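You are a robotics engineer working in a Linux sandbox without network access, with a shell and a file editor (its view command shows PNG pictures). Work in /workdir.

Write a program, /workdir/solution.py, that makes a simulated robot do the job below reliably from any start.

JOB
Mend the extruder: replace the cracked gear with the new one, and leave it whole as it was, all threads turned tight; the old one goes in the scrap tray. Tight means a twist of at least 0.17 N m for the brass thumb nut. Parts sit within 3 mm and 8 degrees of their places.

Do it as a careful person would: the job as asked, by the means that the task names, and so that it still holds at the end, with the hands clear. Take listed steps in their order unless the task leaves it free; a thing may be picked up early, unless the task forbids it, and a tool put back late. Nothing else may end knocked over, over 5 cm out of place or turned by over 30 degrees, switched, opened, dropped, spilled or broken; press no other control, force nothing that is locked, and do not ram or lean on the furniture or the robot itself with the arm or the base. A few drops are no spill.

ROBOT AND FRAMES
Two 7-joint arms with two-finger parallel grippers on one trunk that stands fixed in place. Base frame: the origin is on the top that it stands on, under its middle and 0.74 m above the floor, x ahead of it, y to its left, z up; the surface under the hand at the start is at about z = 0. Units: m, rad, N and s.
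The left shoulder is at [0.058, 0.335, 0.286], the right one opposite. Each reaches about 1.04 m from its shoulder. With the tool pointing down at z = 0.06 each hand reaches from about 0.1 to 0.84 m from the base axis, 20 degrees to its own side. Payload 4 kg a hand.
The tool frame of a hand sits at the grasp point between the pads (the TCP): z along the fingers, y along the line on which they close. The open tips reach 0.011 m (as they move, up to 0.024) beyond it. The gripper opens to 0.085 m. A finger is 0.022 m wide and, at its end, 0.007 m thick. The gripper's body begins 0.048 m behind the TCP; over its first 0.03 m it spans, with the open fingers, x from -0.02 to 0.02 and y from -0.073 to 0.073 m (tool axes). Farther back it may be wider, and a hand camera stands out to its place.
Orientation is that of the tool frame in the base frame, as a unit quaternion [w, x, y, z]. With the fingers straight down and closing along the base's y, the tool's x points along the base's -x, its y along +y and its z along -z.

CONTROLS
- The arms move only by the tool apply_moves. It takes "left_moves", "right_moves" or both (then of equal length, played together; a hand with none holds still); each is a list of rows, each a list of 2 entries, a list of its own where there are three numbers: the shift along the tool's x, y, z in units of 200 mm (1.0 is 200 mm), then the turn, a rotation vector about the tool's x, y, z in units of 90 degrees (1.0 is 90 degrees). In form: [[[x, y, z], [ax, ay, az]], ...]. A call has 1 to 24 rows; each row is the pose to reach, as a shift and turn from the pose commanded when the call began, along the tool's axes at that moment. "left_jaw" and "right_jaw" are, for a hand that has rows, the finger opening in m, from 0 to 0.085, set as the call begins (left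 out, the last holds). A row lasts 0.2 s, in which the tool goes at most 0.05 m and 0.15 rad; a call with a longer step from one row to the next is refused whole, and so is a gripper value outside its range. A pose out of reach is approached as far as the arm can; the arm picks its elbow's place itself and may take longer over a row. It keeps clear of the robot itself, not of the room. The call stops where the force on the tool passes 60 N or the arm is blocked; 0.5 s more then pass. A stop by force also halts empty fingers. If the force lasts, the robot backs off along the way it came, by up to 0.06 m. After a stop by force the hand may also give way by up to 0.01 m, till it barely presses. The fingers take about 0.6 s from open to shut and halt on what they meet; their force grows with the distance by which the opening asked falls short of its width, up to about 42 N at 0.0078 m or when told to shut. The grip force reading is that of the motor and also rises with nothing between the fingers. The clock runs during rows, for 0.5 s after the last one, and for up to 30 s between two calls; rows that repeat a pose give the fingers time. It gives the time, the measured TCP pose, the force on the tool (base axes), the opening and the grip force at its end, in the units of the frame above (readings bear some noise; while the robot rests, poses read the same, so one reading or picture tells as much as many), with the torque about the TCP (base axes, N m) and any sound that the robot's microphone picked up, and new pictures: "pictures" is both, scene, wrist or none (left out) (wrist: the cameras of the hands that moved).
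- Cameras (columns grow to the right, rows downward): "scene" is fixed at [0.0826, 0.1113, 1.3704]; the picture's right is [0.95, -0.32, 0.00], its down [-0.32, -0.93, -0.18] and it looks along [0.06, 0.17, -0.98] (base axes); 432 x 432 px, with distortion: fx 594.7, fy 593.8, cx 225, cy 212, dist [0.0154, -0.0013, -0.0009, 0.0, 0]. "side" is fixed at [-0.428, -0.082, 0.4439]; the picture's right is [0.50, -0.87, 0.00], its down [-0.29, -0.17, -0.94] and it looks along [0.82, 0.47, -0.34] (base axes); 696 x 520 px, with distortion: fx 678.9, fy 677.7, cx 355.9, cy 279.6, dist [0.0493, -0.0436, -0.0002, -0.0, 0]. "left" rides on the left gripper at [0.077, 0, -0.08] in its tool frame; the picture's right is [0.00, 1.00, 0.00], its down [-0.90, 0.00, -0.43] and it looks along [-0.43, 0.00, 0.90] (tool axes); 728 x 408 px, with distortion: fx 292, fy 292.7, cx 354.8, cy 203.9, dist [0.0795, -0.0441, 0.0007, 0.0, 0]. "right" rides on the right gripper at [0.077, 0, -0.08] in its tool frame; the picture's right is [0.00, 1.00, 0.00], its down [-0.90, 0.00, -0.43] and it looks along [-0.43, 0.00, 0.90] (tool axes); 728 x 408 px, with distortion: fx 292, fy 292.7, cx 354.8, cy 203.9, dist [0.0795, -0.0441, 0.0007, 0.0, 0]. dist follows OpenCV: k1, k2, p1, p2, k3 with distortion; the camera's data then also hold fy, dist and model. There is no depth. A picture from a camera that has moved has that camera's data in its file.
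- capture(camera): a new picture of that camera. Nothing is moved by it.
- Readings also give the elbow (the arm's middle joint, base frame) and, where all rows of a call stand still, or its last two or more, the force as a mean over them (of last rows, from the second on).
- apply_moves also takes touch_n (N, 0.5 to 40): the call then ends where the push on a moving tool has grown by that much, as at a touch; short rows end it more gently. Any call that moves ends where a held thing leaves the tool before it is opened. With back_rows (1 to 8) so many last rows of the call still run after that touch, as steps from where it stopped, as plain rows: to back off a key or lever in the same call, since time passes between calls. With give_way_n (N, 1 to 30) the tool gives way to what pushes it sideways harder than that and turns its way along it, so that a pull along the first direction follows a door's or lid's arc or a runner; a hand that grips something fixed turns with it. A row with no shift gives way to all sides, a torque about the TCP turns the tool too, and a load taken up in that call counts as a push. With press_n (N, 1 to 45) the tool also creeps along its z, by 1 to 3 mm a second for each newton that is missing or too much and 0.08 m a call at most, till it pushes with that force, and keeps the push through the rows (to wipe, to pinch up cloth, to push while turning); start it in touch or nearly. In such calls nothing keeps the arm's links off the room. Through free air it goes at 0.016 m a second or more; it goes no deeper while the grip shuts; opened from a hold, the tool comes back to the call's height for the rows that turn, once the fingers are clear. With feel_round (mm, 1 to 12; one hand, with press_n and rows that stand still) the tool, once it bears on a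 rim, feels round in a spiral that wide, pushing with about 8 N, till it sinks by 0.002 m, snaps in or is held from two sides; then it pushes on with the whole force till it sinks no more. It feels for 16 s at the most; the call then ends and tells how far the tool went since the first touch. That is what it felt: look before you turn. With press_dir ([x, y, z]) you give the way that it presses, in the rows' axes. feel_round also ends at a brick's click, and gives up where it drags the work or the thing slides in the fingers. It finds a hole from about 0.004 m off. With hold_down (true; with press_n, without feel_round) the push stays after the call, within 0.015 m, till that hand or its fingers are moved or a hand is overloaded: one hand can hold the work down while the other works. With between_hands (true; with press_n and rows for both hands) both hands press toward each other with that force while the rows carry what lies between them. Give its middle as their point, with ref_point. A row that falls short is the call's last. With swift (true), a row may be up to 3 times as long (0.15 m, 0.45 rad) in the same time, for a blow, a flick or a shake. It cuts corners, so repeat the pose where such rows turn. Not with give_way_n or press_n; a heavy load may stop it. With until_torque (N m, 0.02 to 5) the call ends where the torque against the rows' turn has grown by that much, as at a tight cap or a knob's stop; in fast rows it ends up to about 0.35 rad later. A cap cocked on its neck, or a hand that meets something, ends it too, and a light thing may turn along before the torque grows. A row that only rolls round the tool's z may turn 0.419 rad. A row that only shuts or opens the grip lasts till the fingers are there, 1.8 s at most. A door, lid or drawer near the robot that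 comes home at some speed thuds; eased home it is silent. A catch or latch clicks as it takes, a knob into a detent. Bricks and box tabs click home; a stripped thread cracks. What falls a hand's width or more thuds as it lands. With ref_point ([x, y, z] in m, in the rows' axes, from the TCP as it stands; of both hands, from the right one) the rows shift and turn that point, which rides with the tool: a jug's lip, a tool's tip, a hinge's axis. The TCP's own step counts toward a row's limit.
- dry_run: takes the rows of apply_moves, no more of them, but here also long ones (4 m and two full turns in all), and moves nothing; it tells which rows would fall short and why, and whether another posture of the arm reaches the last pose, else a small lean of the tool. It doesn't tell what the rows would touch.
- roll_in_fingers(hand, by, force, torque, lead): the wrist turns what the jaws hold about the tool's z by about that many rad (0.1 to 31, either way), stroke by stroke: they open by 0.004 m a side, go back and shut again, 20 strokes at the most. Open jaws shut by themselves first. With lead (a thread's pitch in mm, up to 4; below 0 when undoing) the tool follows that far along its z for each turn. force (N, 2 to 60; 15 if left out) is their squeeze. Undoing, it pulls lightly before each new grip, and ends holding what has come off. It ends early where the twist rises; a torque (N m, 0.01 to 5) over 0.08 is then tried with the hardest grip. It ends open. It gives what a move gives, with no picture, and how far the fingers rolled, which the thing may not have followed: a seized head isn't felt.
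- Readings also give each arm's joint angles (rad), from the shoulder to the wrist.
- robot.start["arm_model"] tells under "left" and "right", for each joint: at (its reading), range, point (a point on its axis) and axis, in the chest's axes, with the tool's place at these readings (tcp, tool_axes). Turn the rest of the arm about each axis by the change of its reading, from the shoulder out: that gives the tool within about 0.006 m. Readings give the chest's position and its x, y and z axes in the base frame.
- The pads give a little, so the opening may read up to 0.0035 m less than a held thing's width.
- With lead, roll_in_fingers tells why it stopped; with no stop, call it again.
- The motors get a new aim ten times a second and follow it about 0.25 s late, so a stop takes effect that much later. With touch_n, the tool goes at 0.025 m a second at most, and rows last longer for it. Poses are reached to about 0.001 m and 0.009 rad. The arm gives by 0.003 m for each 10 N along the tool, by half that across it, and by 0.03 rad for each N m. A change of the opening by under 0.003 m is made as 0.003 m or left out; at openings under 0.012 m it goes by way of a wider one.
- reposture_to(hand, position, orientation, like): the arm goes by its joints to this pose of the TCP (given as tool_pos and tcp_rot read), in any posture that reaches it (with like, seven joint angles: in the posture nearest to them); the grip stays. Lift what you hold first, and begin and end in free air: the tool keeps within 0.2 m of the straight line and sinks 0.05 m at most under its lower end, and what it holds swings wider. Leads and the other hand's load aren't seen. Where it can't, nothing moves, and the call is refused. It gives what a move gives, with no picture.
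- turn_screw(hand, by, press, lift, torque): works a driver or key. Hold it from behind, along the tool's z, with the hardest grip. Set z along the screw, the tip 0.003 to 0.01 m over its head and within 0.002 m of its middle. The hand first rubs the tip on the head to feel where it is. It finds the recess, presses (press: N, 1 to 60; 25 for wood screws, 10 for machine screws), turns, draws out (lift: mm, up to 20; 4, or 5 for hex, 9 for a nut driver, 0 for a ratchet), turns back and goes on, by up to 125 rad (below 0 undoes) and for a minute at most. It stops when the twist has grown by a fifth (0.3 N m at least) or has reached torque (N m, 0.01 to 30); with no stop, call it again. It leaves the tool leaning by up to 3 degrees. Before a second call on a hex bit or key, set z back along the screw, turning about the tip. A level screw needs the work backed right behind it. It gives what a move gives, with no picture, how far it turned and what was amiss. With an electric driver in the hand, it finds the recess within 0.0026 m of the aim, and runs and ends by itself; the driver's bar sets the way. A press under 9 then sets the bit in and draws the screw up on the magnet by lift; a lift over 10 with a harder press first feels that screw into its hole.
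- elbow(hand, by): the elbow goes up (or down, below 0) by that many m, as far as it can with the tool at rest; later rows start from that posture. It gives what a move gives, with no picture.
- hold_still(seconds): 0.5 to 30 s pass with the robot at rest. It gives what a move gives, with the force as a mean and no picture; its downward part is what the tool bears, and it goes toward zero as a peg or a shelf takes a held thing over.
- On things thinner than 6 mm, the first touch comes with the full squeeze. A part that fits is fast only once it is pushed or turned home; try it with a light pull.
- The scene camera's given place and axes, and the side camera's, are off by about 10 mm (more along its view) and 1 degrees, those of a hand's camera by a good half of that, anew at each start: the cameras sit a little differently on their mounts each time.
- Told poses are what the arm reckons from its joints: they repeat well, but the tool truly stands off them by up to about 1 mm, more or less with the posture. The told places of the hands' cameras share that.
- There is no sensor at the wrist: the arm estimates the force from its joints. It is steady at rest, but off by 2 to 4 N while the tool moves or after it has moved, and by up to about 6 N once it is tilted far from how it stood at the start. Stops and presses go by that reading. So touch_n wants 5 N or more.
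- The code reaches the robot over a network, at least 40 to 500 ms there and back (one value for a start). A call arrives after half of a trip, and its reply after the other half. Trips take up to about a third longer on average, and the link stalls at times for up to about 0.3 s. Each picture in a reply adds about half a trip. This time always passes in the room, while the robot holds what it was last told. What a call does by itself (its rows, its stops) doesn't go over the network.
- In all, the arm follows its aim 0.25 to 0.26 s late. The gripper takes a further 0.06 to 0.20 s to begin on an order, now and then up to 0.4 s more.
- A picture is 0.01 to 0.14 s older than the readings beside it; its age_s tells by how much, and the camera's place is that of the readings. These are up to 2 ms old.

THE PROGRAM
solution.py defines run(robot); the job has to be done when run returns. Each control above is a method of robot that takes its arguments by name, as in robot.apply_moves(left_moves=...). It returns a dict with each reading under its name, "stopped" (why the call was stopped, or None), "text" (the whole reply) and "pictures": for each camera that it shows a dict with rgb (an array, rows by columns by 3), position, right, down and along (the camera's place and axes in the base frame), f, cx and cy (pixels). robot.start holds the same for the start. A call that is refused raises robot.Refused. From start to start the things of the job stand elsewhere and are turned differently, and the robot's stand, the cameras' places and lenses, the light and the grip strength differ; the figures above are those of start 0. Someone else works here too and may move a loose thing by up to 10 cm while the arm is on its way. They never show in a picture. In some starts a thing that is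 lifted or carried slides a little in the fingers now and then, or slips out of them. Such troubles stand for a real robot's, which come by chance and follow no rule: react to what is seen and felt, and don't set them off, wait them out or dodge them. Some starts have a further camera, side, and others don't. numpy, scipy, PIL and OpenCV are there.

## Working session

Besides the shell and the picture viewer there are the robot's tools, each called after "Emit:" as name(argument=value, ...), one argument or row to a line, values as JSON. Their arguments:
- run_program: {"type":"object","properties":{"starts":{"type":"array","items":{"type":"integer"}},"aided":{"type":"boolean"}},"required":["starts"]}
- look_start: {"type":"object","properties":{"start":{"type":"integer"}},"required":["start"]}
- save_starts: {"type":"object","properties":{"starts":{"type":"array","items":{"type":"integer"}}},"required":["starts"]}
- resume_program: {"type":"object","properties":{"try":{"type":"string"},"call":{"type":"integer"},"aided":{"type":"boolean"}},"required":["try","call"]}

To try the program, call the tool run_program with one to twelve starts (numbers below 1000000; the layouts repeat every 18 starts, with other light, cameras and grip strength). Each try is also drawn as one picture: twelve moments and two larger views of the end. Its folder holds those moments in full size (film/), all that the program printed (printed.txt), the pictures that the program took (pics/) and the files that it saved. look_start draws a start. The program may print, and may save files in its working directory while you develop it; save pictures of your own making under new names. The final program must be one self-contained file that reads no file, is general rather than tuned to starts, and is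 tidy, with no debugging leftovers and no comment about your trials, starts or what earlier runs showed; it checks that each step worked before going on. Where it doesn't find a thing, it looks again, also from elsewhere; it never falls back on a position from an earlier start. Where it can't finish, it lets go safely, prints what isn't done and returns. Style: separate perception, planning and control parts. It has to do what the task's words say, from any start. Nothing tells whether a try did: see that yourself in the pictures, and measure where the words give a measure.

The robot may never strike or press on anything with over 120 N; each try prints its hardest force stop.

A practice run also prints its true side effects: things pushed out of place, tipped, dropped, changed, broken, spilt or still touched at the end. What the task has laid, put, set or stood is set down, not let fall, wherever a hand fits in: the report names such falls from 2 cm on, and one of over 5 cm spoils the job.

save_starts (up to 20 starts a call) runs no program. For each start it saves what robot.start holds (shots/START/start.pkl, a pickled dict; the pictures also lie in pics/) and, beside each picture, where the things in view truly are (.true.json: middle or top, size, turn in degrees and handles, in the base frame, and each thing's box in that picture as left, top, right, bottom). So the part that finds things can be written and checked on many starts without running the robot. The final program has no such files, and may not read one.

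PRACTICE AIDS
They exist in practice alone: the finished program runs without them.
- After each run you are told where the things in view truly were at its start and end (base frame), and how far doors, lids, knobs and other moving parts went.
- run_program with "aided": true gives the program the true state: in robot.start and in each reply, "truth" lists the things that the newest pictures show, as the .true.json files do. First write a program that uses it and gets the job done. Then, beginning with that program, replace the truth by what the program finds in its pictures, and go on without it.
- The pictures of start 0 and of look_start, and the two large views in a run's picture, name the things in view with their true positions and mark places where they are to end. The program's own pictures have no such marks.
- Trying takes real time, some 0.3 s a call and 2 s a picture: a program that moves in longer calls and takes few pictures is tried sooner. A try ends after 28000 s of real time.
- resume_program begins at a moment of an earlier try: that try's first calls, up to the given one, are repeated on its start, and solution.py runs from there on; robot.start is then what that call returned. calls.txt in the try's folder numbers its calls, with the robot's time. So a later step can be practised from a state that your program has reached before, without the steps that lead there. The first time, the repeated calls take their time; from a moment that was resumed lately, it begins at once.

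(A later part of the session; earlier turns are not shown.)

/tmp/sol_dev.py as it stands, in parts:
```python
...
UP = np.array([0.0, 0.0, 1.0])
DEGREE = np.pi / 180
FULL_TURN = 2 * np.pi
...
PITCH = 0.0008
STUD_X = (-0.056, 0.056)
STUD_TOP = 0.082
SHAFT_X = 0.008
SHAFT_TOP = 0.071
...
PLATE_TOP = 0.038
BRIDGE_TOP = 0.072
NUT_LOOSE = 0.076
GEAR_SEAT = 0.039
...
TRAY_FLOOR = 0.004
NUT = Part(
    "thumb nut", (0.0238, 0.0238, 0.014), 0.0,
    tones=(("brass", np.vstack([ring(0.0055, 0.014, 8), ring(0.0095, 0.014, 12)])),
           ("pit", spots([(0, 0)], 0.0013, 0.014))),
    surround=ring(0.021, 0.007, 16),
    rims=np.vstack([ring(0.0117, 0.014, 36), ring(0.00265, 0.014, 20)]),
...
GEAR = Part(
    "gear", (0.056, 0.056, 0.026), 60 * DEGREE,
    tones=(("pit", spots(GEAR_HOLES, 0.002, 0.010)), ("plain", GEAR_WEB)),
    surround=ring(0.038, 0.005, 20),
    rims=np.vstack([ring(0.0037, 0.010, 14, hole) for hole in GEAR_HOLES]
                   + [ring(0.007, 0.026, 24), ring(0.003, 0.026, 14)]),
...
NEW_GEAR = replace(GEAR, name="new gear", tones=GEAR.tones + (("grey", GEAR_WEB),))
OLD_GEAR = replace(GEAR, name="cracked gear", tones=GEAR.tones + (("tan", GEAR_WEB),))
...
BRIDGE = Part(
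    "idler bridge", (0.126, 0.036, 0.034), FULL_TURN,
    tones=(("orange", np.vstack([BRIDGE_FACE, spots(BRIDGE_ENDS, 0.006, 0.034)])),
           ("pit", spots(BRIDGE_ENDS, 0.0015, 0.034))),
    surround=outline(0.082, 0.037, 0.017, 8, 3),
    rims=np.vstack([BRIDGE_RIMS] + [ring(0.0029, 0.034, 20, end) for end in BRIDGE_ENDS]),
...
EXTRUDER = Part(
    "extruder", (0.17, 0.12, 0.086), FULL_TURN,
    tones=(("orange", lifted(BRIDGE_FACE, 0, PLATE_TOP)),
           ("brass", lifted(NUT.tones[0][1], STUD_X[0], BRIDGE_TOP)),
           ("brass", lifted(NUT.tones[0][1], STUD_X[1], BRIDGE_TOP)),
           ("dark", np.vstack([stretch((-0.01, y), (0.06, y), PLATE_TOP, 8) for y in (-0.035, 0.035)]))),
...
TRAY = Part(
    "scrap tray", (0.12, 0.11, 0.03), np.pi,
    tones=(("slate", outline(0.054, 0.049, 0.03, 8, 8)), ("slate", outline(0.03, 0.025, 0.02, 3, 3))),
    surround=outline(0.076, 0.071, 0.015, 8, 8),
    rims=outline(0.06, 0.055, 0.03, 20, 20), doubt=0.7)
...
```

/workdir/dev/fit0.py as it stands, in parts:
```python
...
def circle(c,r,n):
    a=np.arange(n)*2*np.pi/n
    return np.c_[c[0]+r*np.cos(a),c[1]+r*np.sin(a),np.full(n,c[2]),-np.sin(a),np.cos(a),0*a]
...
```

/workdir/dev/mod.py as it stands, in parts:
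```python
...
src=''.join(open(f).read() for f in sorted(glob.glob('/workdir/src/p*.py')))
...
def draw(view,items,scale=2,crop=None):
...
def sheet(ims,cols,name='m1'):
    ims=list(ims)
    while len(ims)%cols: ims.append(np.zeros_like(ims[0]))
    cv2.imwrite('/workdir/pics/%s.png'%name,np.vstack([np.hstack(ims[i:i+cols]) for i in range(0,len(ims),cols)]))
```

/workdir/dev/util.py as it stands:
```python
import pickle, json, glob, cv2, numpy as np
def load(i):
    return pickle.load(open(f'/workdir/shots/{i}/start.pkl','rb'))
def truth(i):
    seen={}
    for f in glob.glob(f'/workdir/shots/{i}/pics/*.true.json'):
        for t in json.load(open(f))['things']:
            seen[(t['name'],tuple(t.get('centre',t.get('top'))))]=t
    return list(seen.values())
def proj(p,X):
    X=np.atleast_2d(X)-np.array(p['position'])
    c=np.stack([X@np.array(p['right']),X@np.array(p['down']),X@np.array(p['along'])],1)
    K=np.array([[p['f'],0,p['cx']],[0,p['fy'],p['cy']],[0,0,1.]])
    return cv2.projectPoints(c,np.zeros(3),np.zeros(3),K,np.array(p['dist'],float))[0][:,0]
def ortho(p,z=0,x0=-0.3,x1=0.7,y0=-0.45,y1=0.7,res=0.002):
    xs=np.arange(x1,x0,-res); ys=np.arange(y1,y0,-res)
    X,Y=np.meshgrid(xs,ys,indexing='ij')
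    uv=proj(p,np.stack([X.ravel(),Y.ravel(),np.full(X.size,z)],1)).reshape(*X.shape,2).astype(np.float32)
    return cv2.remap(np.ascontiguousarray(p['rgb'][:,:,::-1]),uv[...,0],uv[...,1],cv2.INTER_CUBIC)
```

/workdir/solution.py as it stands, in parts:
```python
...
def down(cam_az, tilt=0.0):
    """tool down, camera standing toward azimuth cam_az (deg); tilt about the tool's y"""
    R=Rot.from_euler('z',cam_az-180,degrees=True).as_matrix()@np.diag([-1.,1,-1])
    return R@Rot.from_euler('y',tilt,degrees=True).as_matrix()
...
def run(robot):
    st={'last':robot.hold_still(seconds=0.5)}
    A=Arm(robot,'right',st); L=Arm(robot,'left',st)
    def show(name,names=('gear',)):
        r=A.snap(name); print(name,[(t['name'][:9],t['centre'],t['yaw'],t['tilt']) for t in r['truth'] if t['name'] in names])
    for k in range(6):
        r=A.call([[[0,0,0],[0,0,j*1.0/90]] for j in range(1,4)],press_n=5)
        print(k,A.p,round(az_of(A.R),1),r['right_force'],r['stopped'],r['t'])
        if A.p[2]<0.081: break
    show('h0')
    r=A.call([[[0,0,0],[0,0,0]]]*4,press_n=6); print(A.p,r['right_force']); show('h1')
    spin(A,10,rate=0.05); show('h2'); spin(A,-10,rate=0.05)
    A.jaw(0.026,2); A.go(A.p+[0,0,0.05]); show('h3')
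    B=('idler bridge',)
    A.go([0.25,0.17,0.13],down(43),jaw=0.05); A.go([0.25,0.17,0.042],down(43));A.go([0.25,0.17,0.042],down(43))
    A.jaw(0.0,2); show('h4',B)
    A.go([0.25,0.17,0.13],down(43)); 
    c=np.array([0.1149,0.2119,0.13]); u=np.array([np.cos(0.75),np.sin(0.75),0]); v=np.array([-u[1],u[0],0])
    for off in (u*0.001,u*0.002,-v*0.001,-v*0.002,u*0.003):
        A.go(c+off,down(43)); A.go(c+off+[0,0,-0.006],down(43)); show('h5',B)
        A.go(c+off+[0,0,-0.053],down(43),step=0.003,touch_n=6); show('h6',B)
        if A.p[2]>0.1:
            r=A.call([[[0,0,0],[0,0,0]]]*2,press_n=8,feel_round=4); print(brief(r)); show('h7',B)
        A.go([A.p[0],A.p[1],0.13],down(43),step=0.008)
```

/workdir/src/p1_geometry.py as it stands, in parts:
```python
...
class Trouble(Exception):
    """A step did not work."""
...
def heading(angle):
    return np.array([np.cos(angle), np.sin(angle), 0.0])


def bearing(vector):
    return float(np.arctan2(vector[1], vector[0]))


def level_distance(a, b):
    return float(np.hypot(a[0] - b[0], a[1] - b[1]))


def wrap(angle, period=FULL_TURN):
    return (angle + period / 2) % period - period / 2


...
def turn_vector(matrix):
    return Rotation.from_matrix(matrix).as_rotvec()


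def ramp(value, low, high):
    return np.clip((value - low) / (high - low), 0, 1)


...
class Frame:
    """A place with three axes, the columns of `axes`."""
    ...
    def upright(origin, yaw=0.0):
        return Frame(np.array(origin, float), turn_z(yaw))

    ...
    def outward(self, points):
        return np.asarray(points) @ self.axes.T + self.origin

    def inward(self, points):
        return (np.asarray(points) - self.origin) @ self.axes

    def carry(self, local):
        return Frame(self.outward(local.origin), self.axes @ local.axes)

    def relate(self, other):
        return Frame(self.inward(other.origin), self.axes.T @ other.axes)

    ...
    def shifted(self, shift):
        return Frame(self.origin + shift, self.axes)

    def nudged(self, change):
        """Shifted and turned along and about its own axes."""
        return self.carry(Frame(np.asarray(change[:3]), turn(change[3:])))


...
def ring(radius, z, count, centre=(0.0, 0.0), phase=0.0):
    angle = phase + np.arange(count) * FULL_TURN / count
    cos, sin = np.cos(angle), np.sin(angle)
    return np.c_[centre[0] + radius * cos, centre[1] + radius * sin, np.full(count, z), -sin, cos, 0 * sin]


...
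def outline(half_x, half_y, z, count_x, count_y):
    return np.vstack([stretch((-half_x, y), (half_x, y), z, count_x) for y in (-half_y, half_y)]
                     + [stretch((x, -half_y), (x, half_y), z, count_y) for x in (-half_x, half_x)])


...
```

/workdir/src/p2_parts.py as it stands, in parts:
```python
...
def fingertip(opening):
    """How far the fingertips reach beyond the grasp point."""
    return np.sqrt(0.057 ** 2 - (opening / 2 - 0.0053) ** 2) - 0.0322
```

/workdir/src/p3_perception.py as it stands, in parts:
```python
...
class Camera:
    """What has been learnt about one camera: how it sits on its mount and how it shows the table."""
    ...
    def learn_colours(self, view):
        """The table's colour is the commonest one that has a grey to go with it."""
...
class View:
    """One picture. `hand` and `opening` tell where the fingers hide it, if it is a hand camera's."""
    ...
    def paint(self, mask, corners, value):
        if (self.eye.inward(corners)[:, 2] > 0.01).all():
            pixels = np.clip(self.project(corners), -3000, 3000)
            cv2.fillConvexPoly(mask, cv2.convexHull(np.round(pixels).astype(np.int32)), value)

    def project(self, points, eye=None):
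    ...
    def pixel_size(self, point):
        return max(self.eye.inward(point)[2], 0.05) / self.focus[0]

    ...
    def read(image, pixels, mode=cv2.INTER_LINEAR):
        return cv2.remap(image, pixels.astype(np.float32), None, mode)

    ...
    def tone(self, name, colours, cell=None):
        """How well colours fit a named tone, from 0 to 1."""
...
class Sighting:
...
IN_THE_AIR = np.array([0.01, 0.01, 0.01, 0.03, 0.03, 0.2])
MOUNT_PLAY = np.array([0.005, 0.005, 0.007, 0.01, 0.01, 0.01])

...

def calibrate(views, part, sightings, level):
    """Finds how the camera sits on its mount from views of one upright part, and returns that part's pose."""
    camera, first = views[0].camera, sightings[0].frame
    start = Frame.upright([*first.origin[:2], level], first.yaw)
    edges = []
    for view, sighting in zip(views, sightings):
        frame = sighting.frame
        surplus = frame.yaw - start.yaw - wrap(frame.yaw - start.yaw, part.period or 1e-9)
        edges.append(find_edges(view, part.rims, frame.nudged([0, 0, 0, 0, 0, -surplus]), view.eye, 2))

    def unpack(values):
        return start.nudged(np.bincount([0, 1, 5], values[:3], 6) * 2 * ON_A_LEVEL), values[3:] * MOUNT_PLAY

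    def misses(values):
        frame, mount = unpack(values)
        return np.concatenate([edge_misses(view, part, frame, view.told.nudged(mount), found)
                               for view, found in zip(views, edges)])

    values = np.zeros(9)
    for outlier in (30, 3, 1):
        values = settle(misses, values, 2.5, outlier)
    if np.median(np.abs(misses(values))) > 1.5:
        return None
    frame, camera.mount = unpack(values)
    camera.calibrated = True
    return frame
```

View /workdir/pics/m1.png

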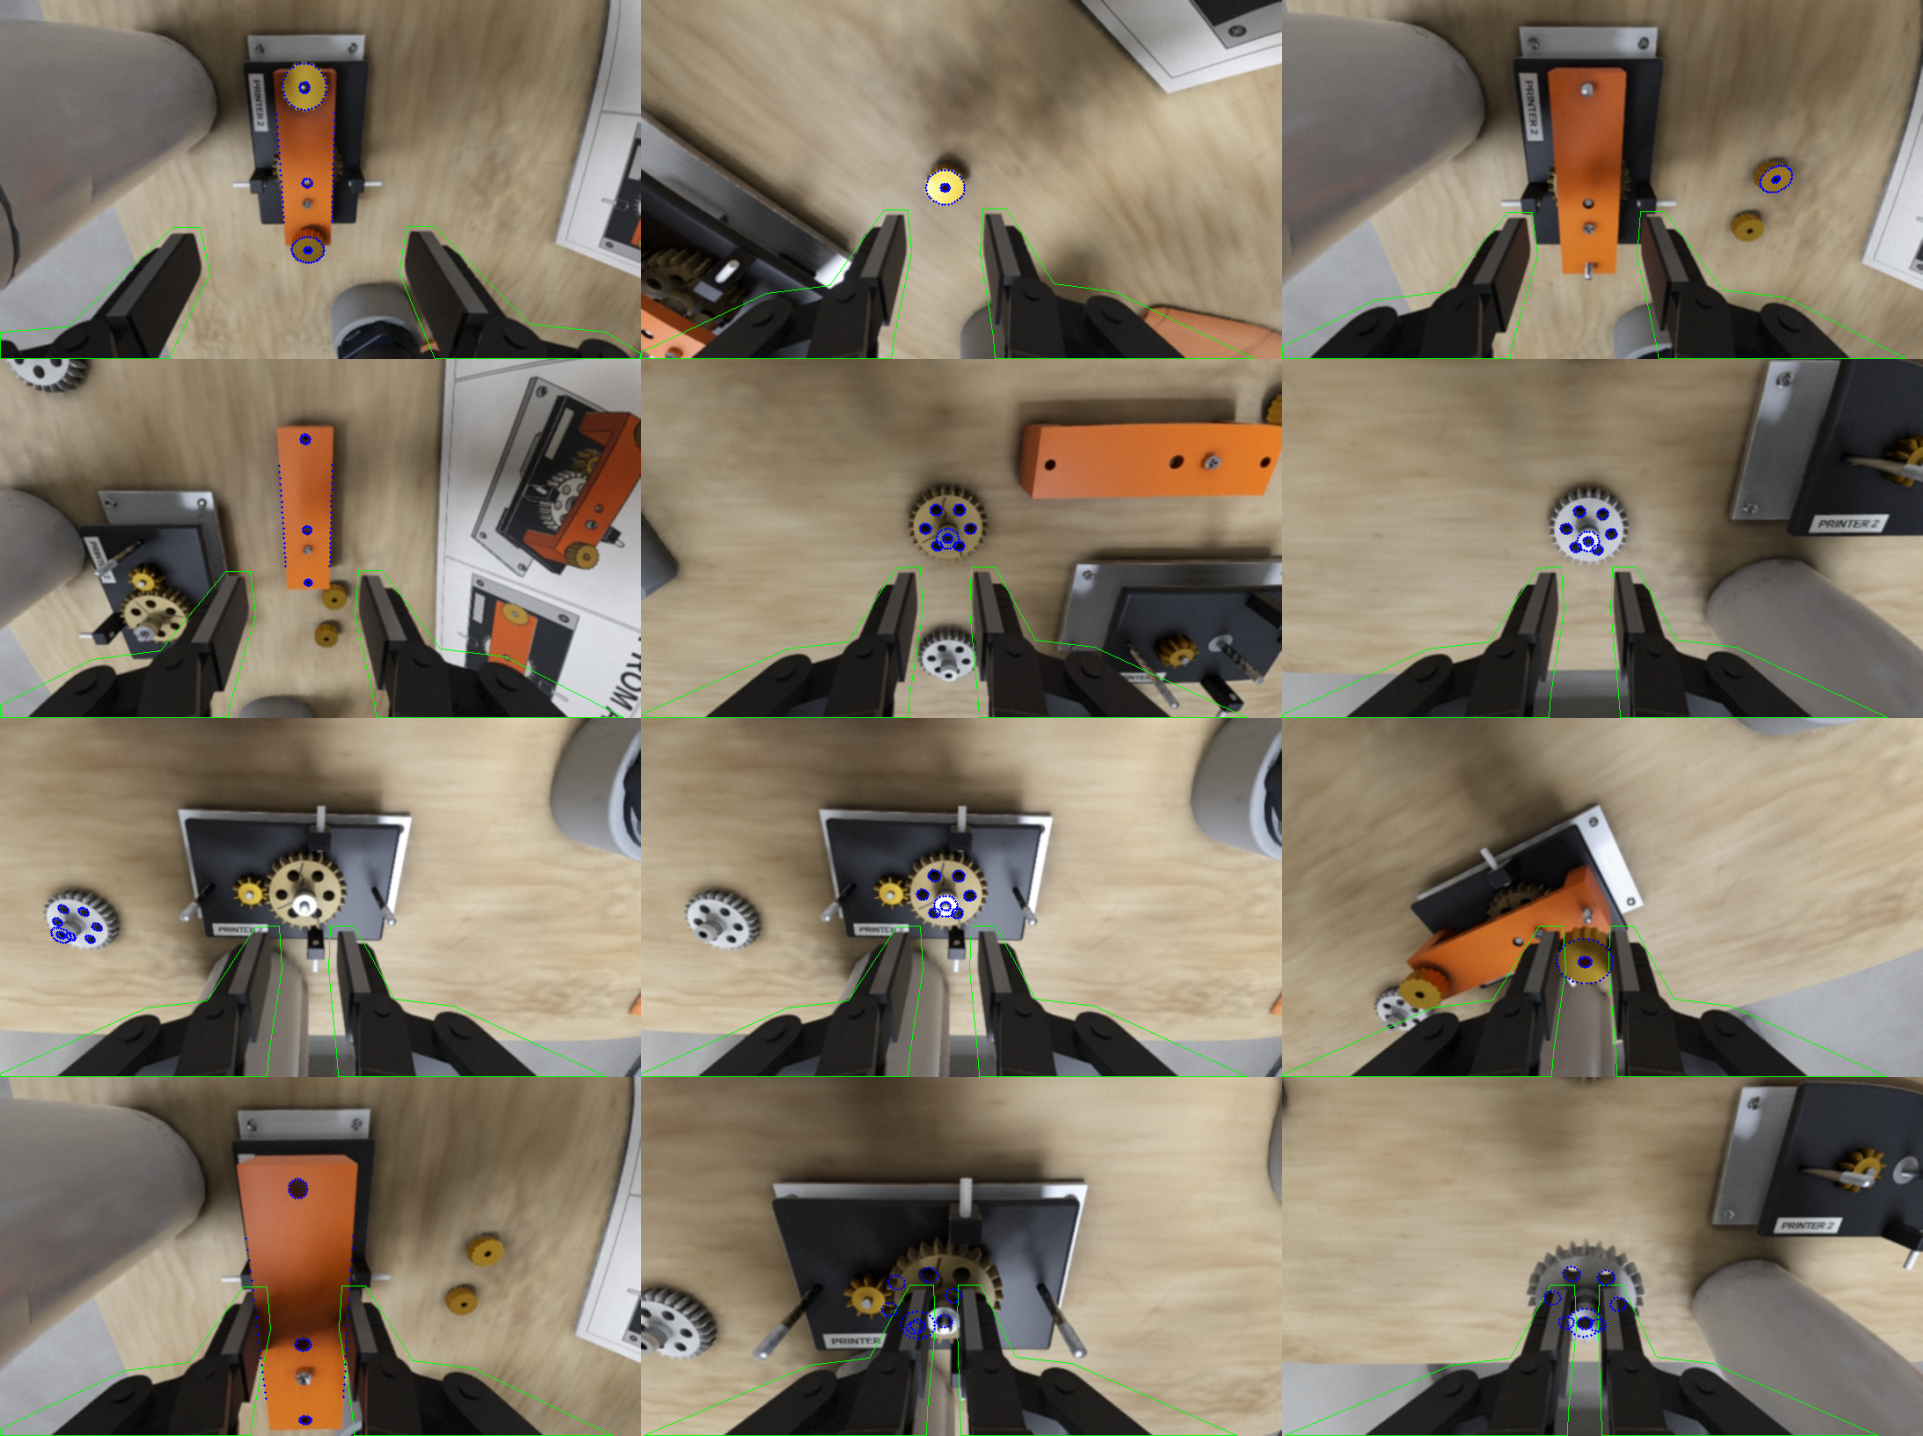

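```bash
cd /workdir; cat > src/p4_planning.py <<'E'
# =============================================================================
# Planning
#
# A stance is a hand's pose as five numbers: the grasp point's x, y and z, the
# bearing at which the hand's camera stands (yaw), and the lean about the line
# on which the fingers close, positive with the wrist toward the camera.
# =============================================================================

FINGERS_DOWN = np.diag([1.0, -1.0, -1.0])
HAND_LENGTH = 0.3095
LEANS = np.array([0, 10, -10, 20, -20, 30, -30]) * DEGREE
HOVER = 0.07
ABOVE_ALL = 0.34
FINGER_ROOM = 0.011
POST = (((0, 0, 0), (0, 0, 0.04), 0.052), ((0.035, 0, 0.095), (-0.07, 0, 0.095), 0.036),
        ((-0.02, 0, 0.1), (-0.17, 0, 0.7), 0.028))


def tool_axes(stances):
    return Rotation.from_euler("ZY", np.reshape(stances, (-1, 5))[:, 3:]).as_matrix() @ FINGERS_DOWN


def tool_frame(stance):
    return Frame(np.array(stance[:3]), tool_axes(stance)[0])


def stance_of(frame, near_yaw):
    yaw = bearing(frame.axes[:, 1]) + np.pi / 2
    return np.r_[frame.origin, near_yaw + wrap(yaw - near_yaw), np.arcsin(-frame.axes[2, 0])]


def raised(stance, by):
    return stance + [0, 0, by, 0, 0]


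def grip_stance(part, base, yaw, lean):
    """The stance that holds an upright part whose underside's middle is at `base`; all may be arrays."""
    base, yaw = np.asarray(base), np.asarray(yaw)
    behind = fingertip(part.width) - 0.005
    height = part.tip_height + 0.005 * np.cos(lean) + 0.011 * abs(np.sin(lean)) + behind * np.cos(lean)
    aside = behind * np.sin(lean)
    return np.stack(np.broadcast_arrays(base[..., 0] + aside * np.cos(yaw), base[..., 1] + aside * np.sin(yaw),
                                        base[..., 2] + height, yaw, lean), -1)


def between(start, end, step, turn_step):
    """Stances from after `start` up to `end`, no farther apart than the steps."""
    change = np.asarray(end) - start
    count = int(np.ceil(max(np.linalg.norm(change[:3]) / step, np.linalg.norm(change[3:]) / turn_step, 1e-9)))
    return start + np.arange(1, count + 1)[:, None] / count * change


def hand_balls(opening):
    """The hand as balls in its own frame: x, y, z, radius."""
    balls = [(0, 0, z, 0.044) for z in np.arange(-0.11, -0.32, -0.04)] + [(0.064, 0, -0.095, 0.024), (0.04, 0, -0.12, 0.026)]
    for side in (-1, 1):
        balls += [(0, side * (opening / 2 + 0.002), fingertip(opening) - 0.01, 0.01),
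                  (0, side * (opening / 2 + 0.008), -0.012, 0.014),
                  (0, side * (opening / 2 + 0.016), -0.038, 0.017), (0, side * (0.035 + 0.11 * opening), -0.065, 0.018)]
    return np.array(balls)


def part_balls(part, in_hand):
    """A held part as balls in the hand's frame."""
    length, width, height = part.size
    radius = height / 2
    centres = outline(length / 2 - radius, width / 2 - radius, radius, 4 if length > width else 2, 1)[:, :3]
    return np.c_[in_hand.outward(centres), np.full(len(centres), radius)]


def segment_distance(points, start, end):
    start, along = np.asarray(start, float), np.subtract(end, start)
    share = np.clip((points - start) @ along / (along @ along), 0, 1)
    return np.linalg.norm(points - start - share[..., None] * along, axis=-1)


@dataclass(eq=False)
class Thing:
    """A part and where it is believed to be; `in_the_way` while it stands on the table by itself."""
    part: Part
    frame: Frame
    in_the_way: bool = True

    def distance(self, points):
        length, width, height = self.part.size
        local = self.frame.inward(points)
        if length == width:
            level = np.maximum(np.hypot(local[..., 0], local[..., 1]) - length / 2, 0)
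        else:
            level = np.linalg.norm(np.maximum(np.abs(local[..., :2]) - [length / 2, width / 2], 0), axis=-1)
        return np.hypot(level, np.maximum(local[..., 2] - height, 0))

    def corners(self, margin=0.0):
        length, width, height = self.part.size
        return self.frame.outward(list(itertools.product((-length / 2 - margin, length / 2 + margin),
                                                         (-width / 2 - margin, width / 2 + margin), (0, height))))


class Space:
    """Where there is room: air through which a camera has seen the table, and bare places on the table."""
    LOW = np.array([-0.3, -0.6, 0.005])
    SHAPE = (110, 145, 30)
    CELL = 0.01

    def __init__(self):
        self.cells = self.LOW + self.CELL * np.moveaxis(np.indices(self.SHAPE), 0, -1)
        self.air = np.zeros(self.SHAPE, bool)
        self.bare = np.zeros(self.SHAPE[:2], bool)
        self.depth = self.elbow_room = None

    def absorb(self, view, things):
        wood = (view.tone("wood", view.colours) > 0.5).astype(np.uint8) * view.clear
        wood = cv2.morphologyEx(wood, cv2.MORPH_OPEN, np.ones((5, 5), np.uint8))
        self.bare |= view.read(wood, view.project(self.cells[:, :, 0] * [1, 1, 0]), cv2.INTER_NEAREST) > 0
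        for thing in things:
            view.paint(wood, thing.corners(0.008), 1)
        pixels = view.project(self.cells.reshape(-1, self.SHAPE[2], 3))
        self.air |= view.read(wood * view.clear, pixels, cv2.INTER_NEAREST).reshape(self.SHAPE) > 0
        self.depth = None

    def refresh(self, body):
        if self.depth is None:
            air = self.air.copy()
            for start, end, radius in body:
                air |= segment_distance(self.cells, start, end) < radius + 0.03
            air = np.pad(air, ((0, 0), (0, 0), (0, 8)), constant_values=True)
            self.depth = self.CELL * (ndimage.distance_transform_edt(air) - ndimage.distance_transform_edt(~air))
            self.elbow_room = self.CELL * (ndimage.distance_transform_edt(self.bare) - 0.5)

    def lookup(self, table, points):
        index = np.moveaxis((points - self.LOW) / self.CELL, -1, 0)
        return ndimage.map_coordinates(table, index[:table.ndim], order=1, mode="nearest")


@dataclass
class Grip:
    """How a hand is to hold a part: one lean, and a yaw at each place where it has to be."""
    side: str
    lean: float
    yaws: list
    cost: float


@dataclass
class Stroke:
    """The yaws between which a hand can turn a nut."""
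    side: str
    lean: float
    low: float
    high: float
    pace: float


BARRED = 50.0


class Planner:
    def __init__(self, shoulders):
        self.shoulders = shoulders
        self.space = Space()
        self.things = []
        self.limbs = {side: [] for side in shoulders}
        self.body = list(POST) + [(shoulder * [1, 1, 0], shoulder + 0.02 * UP, 0.047) for shoulder in shoulders.values()]

    def facing(self, side, point):
        return bearing(np.asarray(point)[:3] - self.shoulders[side])

    def yaws(self, side, point, step=15 * DEGREE):
        return self.facing(side, point) + np.arange(-np.pi, np.pi + 1e-6, step)

    def strain(self, side, stances, balls, ignore=()):
        """For each stance how near it is to each limit: 0 with room to spare, 1 at the limit.

        The limits are the robot's own body, reach, the wrist's twist, known things and unseen space."""
        self.space.refresh(self.body)
        shape, stances = np.shape(stances)[:-1], np.reshape(stances, (-1, 5))
        axes = tool_axes(stances)
        points = stances[:, None, :3] + np.einsum("mij,nj->mni", axes, balls[:, :3])

        def gap(distances):
            return (np.min(distances, 0) - balls[:, 3]).min(1) if len(distances) else np.ones(len(stances))

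        others = [limb for other, limbs in self.limbs.items() if other != side for limb in limbs]
        body = gap([segment_distance(points, start, end) - radius for start, end, radius in self.body + others])
        things = gap([thing.distance(points) for thing in self.things if thing.in_the_way and thing not in ignore])
        unseen = gap([self.space.lookup(self.space.depth, points)])
        wrist = stances[:, :3] - HAND_LENGTH * axes[:, :, 2] - self.shoulders[side]
        reach = np.linalg.norm(wrist, axis=1)
        twist = np.abs(stances[:, 3] - np.arctan2(wrist[:, 1], wrist[:, 0]))
        terms = [(0.045 - body) / 0.024, np.maximum(reach - 0.66, 0.32 - reach) / 0.055, (twist / DEGREE - 140) / 40,
                 (0.02 - things) / 0.018, (0.04 - unseen) / 0.03]
        return np.maximum(np.stack(terms, -1), 0).reshape(*shape, -1)

    def cost(self, side, stances, balls, ignore=()):
        strain = self.strain(side, stances, balls, ignore)
        return (np.minimum(strain, 1) ** 2 + 2 * np.clip(strain - 1, 0, 4)).sum(-1) + BARRED * (strain[..., :3] > 1).any(-1)

    def visit_cost(self, side, part, base, yaws, lean, ignore):
        """What it costs to come down on a part from above."""
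        stances = grip_stance(part, base, yaws, lean)
        balls = hand_balls(part.width + FINGER_ROOM)
        return np.maximum(self.cost(side, stances, balls, ignore), self.cost(side, raised(stances, HOVER), balls, ignore))

    def grip_yaws(self, side, part, frame, flip):
        yaws = self.yaws(side, frame.origin)
        if part.period < FULL_TURN:
            return yaws
        middle = self.facing(side, frame.origin)
        return np.array([middle + wrap(frame.yaw + flip - middle)])

    def grips(self, part, places, sides=("left", "right"), leans=LEANS):
        """The grips that serve at all places, best first. A place is a frame and the things to ignore there."""
        grips = []
        for side, lean, flip in itertools.product(sides, leans, (0, np.pi) if part.period == FULL_TURN else (0,)):
            yaws, total = [], 2.5 * abs(lean) + 4 * lean ** 2
            for frame, ignore in places:
                options = self.grip_yaws(side, part, frame, flip)
                costs = self.visit_cost(side, part, frame.origin, options, lean, ignore)
                costs = costs + 0.03 * np.abs(options - (yaws[-1] if yaws else self.facing(side, frame.origin)))
                yaws.append(options[costs.argmin()])
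                total += costs.min()
            if total < BARRED:
                grips.append(Grip(side, lean, yaws, total))
        return sorted(grips, key=lambda grip: grip.cost)

    def strokes(self, base, ignore, sides=("left", "right")):
        """The ways to turn a nut whose underside is at `base`, fastest first."""
        balls, strokes = hand_balls(NUT.width + FINGER_ROOM), []
        for side, lean in itertools.product(sides, np.arange(-30, 31, 5) * DEGREE):
            yaws = self.yaws(side, base, 4 * DEGREE)
            stances = grip_stance(NUT, base, yaws, lean)
            strain = np.maximum(self.strain(side, stances, balls, ignore), self.strain(side, raised(stances, 0.03), balls, ignore))
            for limits, doubt in ((5, 1), (3, 10)):
                runs, count = ndimage.label((strain[:, :limits] <= 1).all(1))
                for run in range(1, count + 1):
                    inside = np.flatnonzero(runs == run)
                    while len(inside) > 50:
                        inside = inside[1:] if strain[inside[0]].sum() > strain[inside[-1]].sum() else inside[:-1]
                    width = yaws[inside[-1]] - yaws[inside[0]]
                    if width > 35 * DEGREE:
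                        pace = (2.5 / width + (2.9 if abs(lean) > DEGREE else 1.0)) * (1 + abs(lean)) * doubt
                        strokes.append(Stroke(side, lean, yaws[inside[0]], yaws[inside[-1]], pace))
        return sorted(strokes, key=lambda stroke: stroke.pace)

    def parking(self, thing, holds, near, shun=()):
        """Places on the table for a thing, best first, each as a frame and the first hold's yaw there.

        A hold is a side, a lean and, for a long part, the hand's yaw less the part's."""
        self.space.refresh(self.body)
        part = thing.part
        length, width, _ = part.size
        steps = np.arange(-0.44, 0.45, 0.02)
        bases = np.array([(near[0] + x, near[1] + y, 0) for x in steps for y in steps])
        for place in shun:
            bases = bases[np.linalg.norm(bases - place * [1, 1, 0], axis=1) > 0.05]
        side, _, offset = holds[0]
        turns = np.arange(0, FULL_TURN, 15 * DEGREE) if length > width else [0.0]
        found = []
        for yaw in turns:
            cores = bases[:, None] + np.linspace(-1, 1, 3)[:, None] * (length - width) / 2 * heading(yaw)
            room = self.space.lookup(self.space.elbow_room, cores)
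            for other in self.things:
                if other.in_the_way and other is not thing:
                    room = np.minimum(room, other.distance(cores) - 0.008)
            room = room.min(1) - width / 2
            costs = 4 * np.linalg.norm(bases - near * [1, 1, 0], axis=1) + 2 * ramp(room, 0.04, 0.012) ** 2
            chosen = np.flatnonzero(room > 0.012)
            chosen = chosen[np.argsort(costs[chosen])[:500 // len(turns) + 40]]
            if not len(chosen):
                continue
            places, costs, first = bases[chosen], costs[chosen], None
            for side, lean, offset in holds:
                middle = np.array([[self.facing(side, place)] for place in places])
                yaws = middle + (wrap(yaw + offset - middle) if length > width else np.arange(-165, 166, 30) * DEGREE)
                visits = self.visit_cost(side, part, places[:, None], yaws, lean, [thing])
                costs = costs + visits.min(1)
                first = yaws[np.arange(len(yaws)), visits.argmin(1)] if first is None else first
            found += [(cost, Frame.upright(place, yaw), hand) for cost, place, hand in zip(costs, places, first)]
        return [(frame, hand) for cost, frame, hand in sorted(found, key=lambda entry: entry[0]) if cost < BARRED]

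    def vantages(self, side, target, height, balls, leans=(0.0,), now=None):
        """Stances from which a hand's camera sees `target`, with their costs, best first."""
        yaws, stances, extra = self.yaws(side, target), [], []
        for lean, ahead, aside in itertools.product(leans, (0.02, 0.05, 0.08), (-0.05, 0, 0.05)):
            slant = height * np.tan(lean)
            for yaw in yaws:
                point = target + height * UP - (ahead - slant) * heading(yaw) + aside * heading(yaw + np.pi / 2)
                stances.append([*point, yaw, lean])
                extra.append(3 * abs(ahead - 0.05) + 4 * abs(aside) + 2 * abs(lean))
        stances = np.array(stances)
        costs = self.cost(side, stances, balls) + extra
        if now is not None:
            costs += 0.08 * np.abs(stances[:, 3] - now[3])
        order = [k for k in np.argsort(costs) if costs[k] < BARRED]
        return stances[order], costs[order]

    def routes(self, side, start, end, balls, ignore=()):
        """Ways from one stance to another as lists of corners, best first."""
        line = (end - start)[:3] * [1, 1, 0]
        across = np.cross(UP, line) / max(np.linalg.norm(line), 1e-6) if line.any() else heading(0)
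        along = np.cross(across, UP)
        top = max(start[2], end[2])
        routes = [[end]]
        for height in {top, top + 0.03, max(top, 0.18), max(top, 0.26), max(top, ABOVE_ALL)}:
            first, last = raised(start, height - start[2]), raised(end, height - end[2])
            routes.append([first, last, end])
            for aside, ahead, share in itertools.product((-0.16, -0.08, -0.03, 0, 0.03, 0.08, 0.16), (-0.08, 0, 0.08), (0, 0.5, 1)):
                via = (first + last) / 2 + np.r_[aside * across + ahead * along, 0, 0]
                corners = [np.r_[via[:3], first[3:]], np.r_[via[:3], last[3:]]] if share == 0.5 else \
                    [np.r_[via[:3], first[3:] + share * (last - first)[3:]]]
                routes.append([first, *corners, last, end])
        tracks = [np.vstack([between(a, b, 0.025, 0.25) for a, b in zip([start] + route, route)]) for route in routes]
        strain = self.strain(side, np.vstack(tracks + [start, end]), balls, ignore)
        excess = np.maximum(strain[:-2] - np.maximum(strain[-2:].max(0) + 0.02, 0.4), 0).sum(1)
        costs = [0.02 * len(track) + 0.01 * len(route) + 6 * part.max() + 0.3 * part.sum()
                 for route, track, part in zip(routes, tracks, np.split(excess, np.cumsum([len(t) for t in tracks])))]
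        return [routes[k] for k in np.argsort(costs)]


E
cd dev; cat > t5.py <<'E'
from mod import *
ims=[]
for i in (0,1,2,7,9,12):
    s=load(i); v=View(s['pictures']['side'],Camera())
    im=draw(v,[],1)
    P=Planner({'left':np.array([.06,.33,.286]),'right':np.array([.06,-.33,.286])})
    for a,b,r in P.body:
        for t in np.linspace(0,1,6):
            c=np.array(a)+t*(np.array(b)-np.array(a)); 
            cv2.circle(im,tuple(v.project(c).round().astype(int).tolist()),int(r/v.pixel_size(c)),(0,0,255),1)
    ims.append(cv2.resize(im,None,fx=.9,fy=.9))
sheet(ims,3)
E
python t5.py
```

```text
(no output)
```

View /workdir/pics/m1.png

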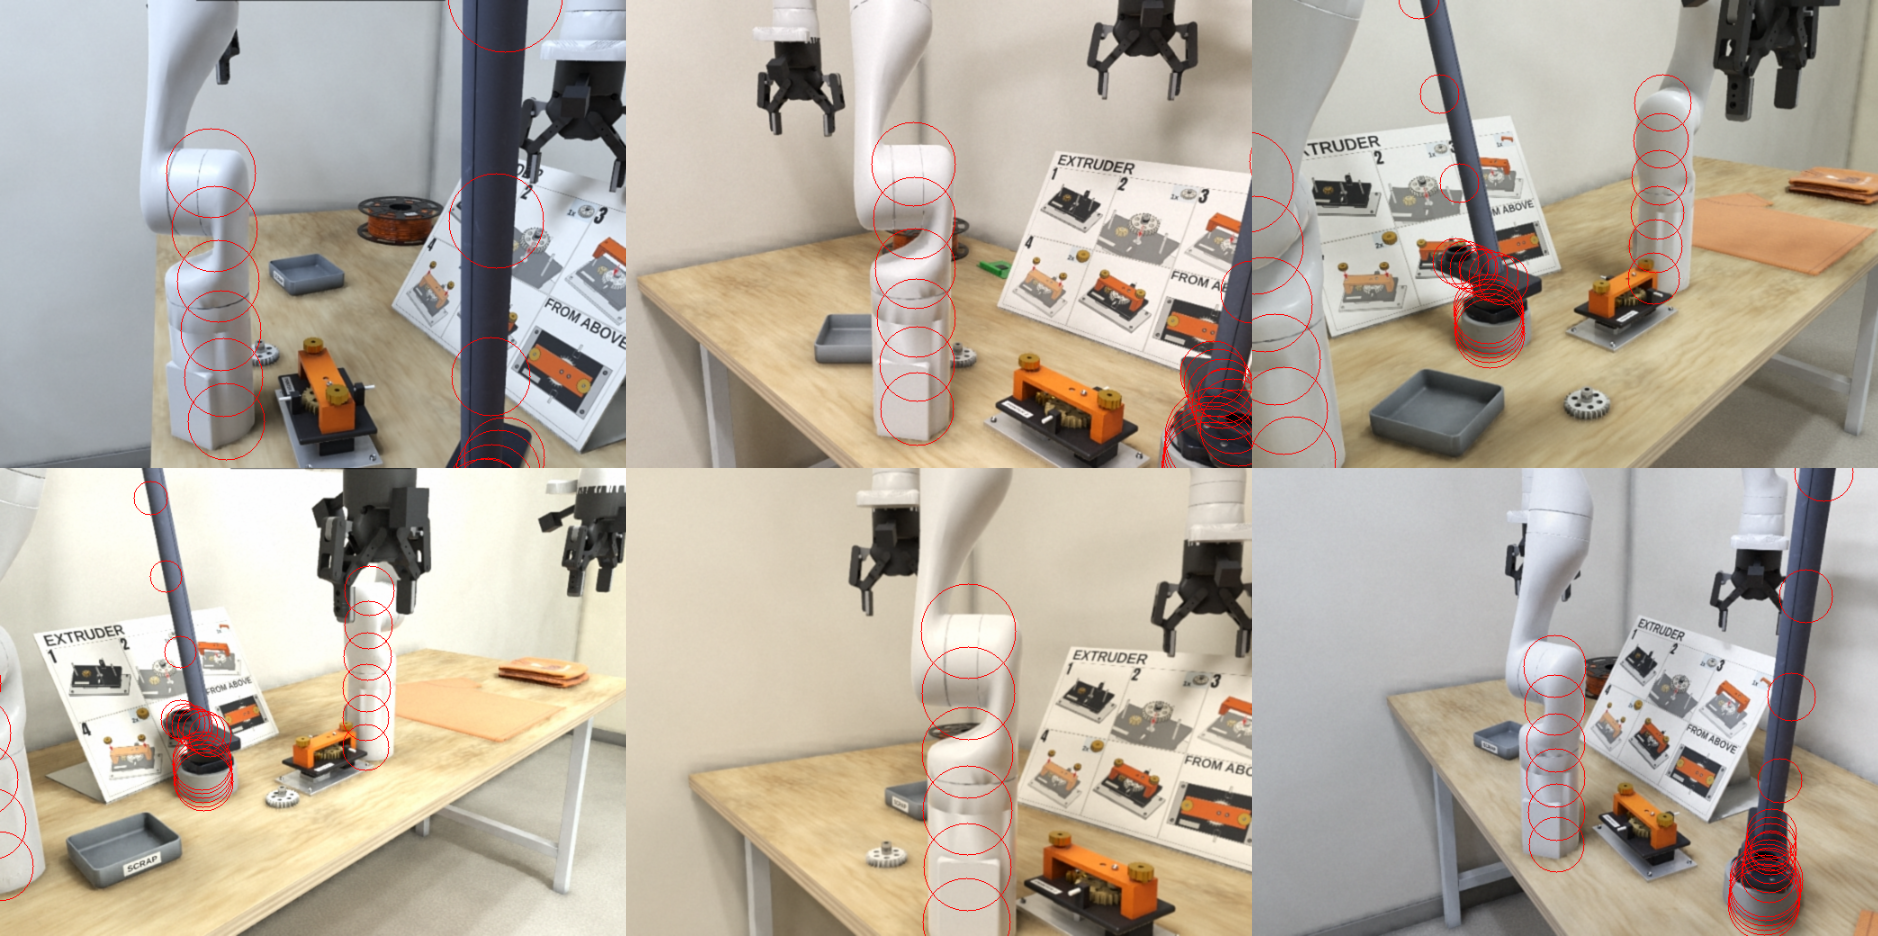

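```bash
cd /workdir; python - <<'E'
s=open('src/p4_planning.py').read()
s=s.replace("((-0.02, 0, 0.1), (-0.17, 0, 0.7), 0.028))","((0, 0, 0.1), (-0.165, 0, 0.7), 0.026))")
s=s.replace('''def between(start''','''def placing_stance(in_hand, base, yaw):
    """The stance that holds a part upright at `base`, given how it lies in the hand."""
    up = in_hand.axes[:, 2]
    stance = np.array([0, 0, 0, yaw, np.arctan2(-up[0], -up[2])])
    stance[:3] = base - tool_axes(stance)[0] @ in_hand.origin
    return stance


def yaw_lead(in_hand):
    """The hand's yaw less that of the part that it holds."""
    return -tool_frame(placing_stance(in_hand, np.zeros(3), 0.0)).carry(in_hand).yaw


def between(start''')
a=s.index("    def vantages("); b=s.index("    def routes(")
s=s[:a]+'''    def vantages(self, side, target, height, balls, ahead=0.015, leans=(0.0,)):
        """Stances `height` over a target that lies about `ahead` on the camera's side, with their costs, best first."""
        stances, extra = [], []
        for lean, more, aside, yaw in itertools.product(leans, (-0.02, 0, 0.04), (-0.05, 0, 0.05), self.yaws(side, target)):
            point = target + height * UP - (ahead + more - height * np.tan(lean)) * heading(yaw)
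            stances.append([*(point + aside * heading(yaw + np.pi / 2)), yaw, lean])
            extra.append(6 * abs(more) + 6 * abs(aside) + 2 * abs(lean))
        stances = np.array(stances)
        costs = self.cost(side, stances, balls) + extra
        order = [k for k in np.argsort(costs) if costs[k] < BARRED]
        return stances[order], costs[order]

'''+s[b:]
open('src/p4_planning.py','w').write(s)
s=open('src/p3_perception.py').read()
s=s.replace('''def calibrate(views''','''def locate_in_hand(view, part, in_hand):
    """How a held part lies in the hand now, given how it lay: it may have slid along and turned between the pads."""
    pads = view.hand.nudged([0, 0, fingertip(part.width) - 0.005, 0, 0, 0])
    local = pads.relate(view.hand.carry(in_hand))

    def attempt(along, down, tilt):
        start = pads.nudged([along, 0, down, 0, tilt, 0]).carry(local)
        return fit(view, part, start, IN_THE_FINGERS, (3, 2, 2), pads)

    best = attempt(0, 0, 0)
    if best.score < 0.5:
        tries = itertools.product(np.arange(-3, 4) * 0.002, (0, 0.003), np.arange(-2, 3) * 7 * DEGREE)
        best = max([best] + [attempt(*start) for start in tries], key=lambda sighting: sighting.score)
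    return Sighting(view.hand.relate(best.frame), best.score)


def calibrate(views''')
s=s.replace("MOUNT_PLAY = np","IN_THE_FINGERS = np.array([0.003, 0.0005, 0.001, 0, 0.03, 0.01])\nMOUNT_PLAY = np",1)
open('src/p3_perception.py','w').write(s)
E
cat > src/p5_arm.py <<'E'
# =============================================================================
# Control: one arm
# =============================================================================

class Blocked(Trouble):
    """A hand did not get where it was sent."""


class Dropped(Trouble):
    """A part has left the fingers."""


ROWS_PER_CALL = 22
SHUT = 0.0
WIDE_OPEN = 0.085


class Link:
    """The robot, with its newest readings."""

    def __init__(self, robot):
        self.robot = robot
        self.readings = robot.start

    def act(self, control, **arguments):
        try:
            self.readings = getattr(self.robot, control)(**arguments)
        except self.robot.Refused as refusal:
            raise Blocked(f"{control} was refused: {refusal}") from refusal
        return self.readings["stopped"]

    def picture(self, camera):
        return self.robot.capture(camera=camera)["pictures"][camera]

    def first_shortfall(self, side, rows):
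        """The index of the first row that the arm could not reach, or None."""
        try:
            text = self.robot.dry_run(**{f"{side}_moves": rows})["text"]
        except self.robot.Refused:
            return 0
        found = re.search(r"fall short: rows? (\d+)", text)
        return int(found.group(1)) - 1 if found else None


def rows_from(frame, stances):
    """Stances as the rows of a call that begins at `frame`."""
    rows, before = [], np.zeros(3)
    for stance in stances:
        local = frame.relate(tool_frame(stance))
        vector = turn_vector(local.axes)
        other_way = vector * (1 - FULL_TURN / max(np.linalg.norm(vector), 1e-9))
        before = min((vector, other_way), key=lambda option: np.linalg.norm(option - before))
        rows.append([(local.origin / 0.2).tolist(), (before / (np.pi / 2)).tolist()])
    return rows


class Arm:
    def __init__(self, link, side):
        self.link, self.side = link, side
        self.camera = Camera()
        self.load = None
        self.in_hand = None
        foot = link.robot.start["arm_model"][side]["point"][0]
        self.shoulder = np.array(link.readings["chest position"]) + [foot[0], foot[1], 0]
        twist = self.read("joint angles")[6] * (1 if side == "right" else -1)
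        self.aim = stance_of(self.frame, bearing(self.frame.origin - self.shoulder) + twist)
        self.rest = raised(self.aim, max(ABOVE_ALL - self.aim[2], 0))

    def read(self, name):
        return np.array(self.link.readings[f"{self.side}_{name}"])

    @property
    def frame(self):
        return Frame(self.read("tool_pos"), Rotation.from_quat(np.roll(self.read("tcp_rot"), -1)).as_matrix())

    @property
    def stance(self):
        return stance_of(self.frame, self.aim[3])

    @property
    def opening(self):
        return float(self.read("opening"))

    def balls(self, opening=None):
        balls = hand_balls(opening or self.opening)
        return np.vstack([balls, part_balls(self.load.part, self.in_hand)]) if self.load else balls

    def limbs(self):
        hand, elbow = self.frame, self.read("elbow")
        outward = heading(bearing(hand.origin - self.shoulder) + np.sign(self.shoulder[1]) * np.pi / 2)
        wrist = hand.outward([0, 0, -HAND_LENGTH])
        return [(self.shoulder + 0.03 * outward, elbow, 0.045), (elbow, wrist, 0.05), (wrist, hand.origin, 0.08)]

    def holds(self, part):
        return abs(self.opening - part.width) < 0.0045

    def look(self):
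        view = View(self.link.picture(self.side), self.camera, self.frame, self.opening)
        if self.camera.wood is None:
            self.camera.learn_colours(view)
        return view

    def move(self, stances, jaw=None, strained=False, **options):
        """Plays stances as one call and returns why it was stopped, if it was.

        `strained` says that a force holds the hand off the pose that it was last sent to."""
        start = self.stance
        options[f"{self.side}_moves"] = rows_from(tool_frame(self.aim) if strained else self.frame, stances)
        if jaw is not None:
            options[f"{self.side}_jaw"] = float(jaw)
        stopped = self.link.act("apply_moves", **options)
        self.aim = np.array(stances[-1])
        reached = stance_of(self.frame, (start[3] + self.aim[3]) / 2)
        if stopped or not self.is_at(self.aim, 0.008):
            self.aim = reached
        if self.load and not self.holds(self.load.part):
            self.load.frame, name = self.frame.carry(self.in_hand), self.load.part.name
            self.load = None
            raise Dropped(f"the {name} slipped out of the fingers")
        return stopped

    def is_at(self, stance, within=0.003):
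        miss = self.stance - stance
        return np.linalg.norm(miss[:3]) < within and np.linalg.norm(miss[3:]) < 3 * DEGREE

    def go(self, corners, jaw=None):
        """Moves through free air."""
        stances, here = [], self.stance
        for corner in corners:
            if np.abs(corner - here).max() > 1e-4:
                stances += [*between(here, corner, 0.04, 0.14), corner]
            here = corner
        stances = stances[:-1] or [corners[-1]]
        for part in np.array_split(stances, -(-len(stances) // ROWS_PER_CALL)):
            stopped = self.move(part, jaw)
            if stopped or not self.is_at(part[-1], 0.005):
                raise Blocked(f"the {self.side} hand was held up ({stopped or 'out of reach'})")

    def can_go(self, corners):
        here, stances = self.stance, []
        for corner in corners:
            stances += list(between(here, corner, 0.12, 0.8))
            here = corner
        return self.link.first_shortfall(self.side, rows_from(self.frame, stances[-24:])) is None

    def set_jaw(self, jaw, strained=False):
        self.move([self.aim if strained else self.stance], jaw, strained)

    def descend(self, end):
        """Lowers the hand until it touches, and returns how far over `end` it is then."""
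        for _ in range(3):
            height = self.stance[2]
            stopped = self.move(between(self.stance, end, 0.005, 0.1)[:24], touch_n=6)
            if not stopped or height - self.stance[2] < 0.002 or self.stance[2] - end[2] < 0.008:
                break
        return self.stance[2] - end[2]

    def press(self, stances, force, **options):
        """Plays stances while the hand pushes straight down."""
        self.move(stances, press_n=force, press_dir=(self.frame.axes.T @ -UP).tolist(), **options)
        self.aim = self.stance


E
cat > src/p6_job.py <<'E'
# =============================================================================
# Control: handling parts
# =============================================================================

BENCH_MIDDLE = np.array([0.2, 0.15, 0.0])
SHOVE = 0.13
"""How far from its last known place a loose thing is looked for."""


class Workbench:
    """Finds, fetches and puts down parts with either arm."""

    def __init__(self, robot):
        self.link = Link(robot)
        self.arms = {side: Arm(self.link, side) for side in ("left", "right")}
        self.planner = Planner({side: arm.shoulder for side, arm in self.arms.items()})
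        self.overhead = Camera()
        self.overviews = []
        self.extruder = None

    # ---- looking ----

    def add(self, part, frame, in_the_way=True):
        self.planner.things.append(Thing(part, frame, in_the_way))
        return self.planner.things[-1]

    def standing(self):
        return [thing for thing in self.planner.things if thing.in_the_way]

    def overview(self):
        view = View(self.link.picture("scene"), self.overhead)
        if self.overhead.wood is None:
            self.overhead.learn_colours(view)
        self.overviews = self.overviews[-3:] + [view]
        return view

    def remap(self):
        self.planner.space = Space()
        for view in self.overviews:
            self.planner.space.absorb(view, self.standing())

    def elsewhere(self, part, thing=None):
        """Places that hold something other than this part."""
        places = [(np.array(start) * [1, 1, 0], radius + 0.02) for start, _, radius in self.planner.body]
        return places + [(other.frame.origin, 0.8 * min(other.part.size[:2]) / 2) for other in self.standing()
                         if other is not thing and other.part is part]

    def spot_from_above(self, view, part, thing=None):
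        found = search(view, part, BENCH_MIDDLE, 0.7, avoid=self.elsewhere(part, thing))
        return found.frame if found.score > part.doubt else None

    def spot(self, view, thing, reaches=(0.035, SHOVE)):
        """Looks for a thing on the table about its last known place."""
        for reach in reaches:
            found = locate(view, thing.part, thing.frame.origin * [1, 1, 0], reach, avoid=self.elsewhere(thing.part, thing))
            if found:
                return found
        return None

    def look_at(self, arm, target, height, ahead=0.015):
        leans = LEANS if arm.load is None else [arm.stance[4]]
        stances, costs = self.ready(arm).vantages(arm.side, target, height, arm.balls(), ahead, leans)
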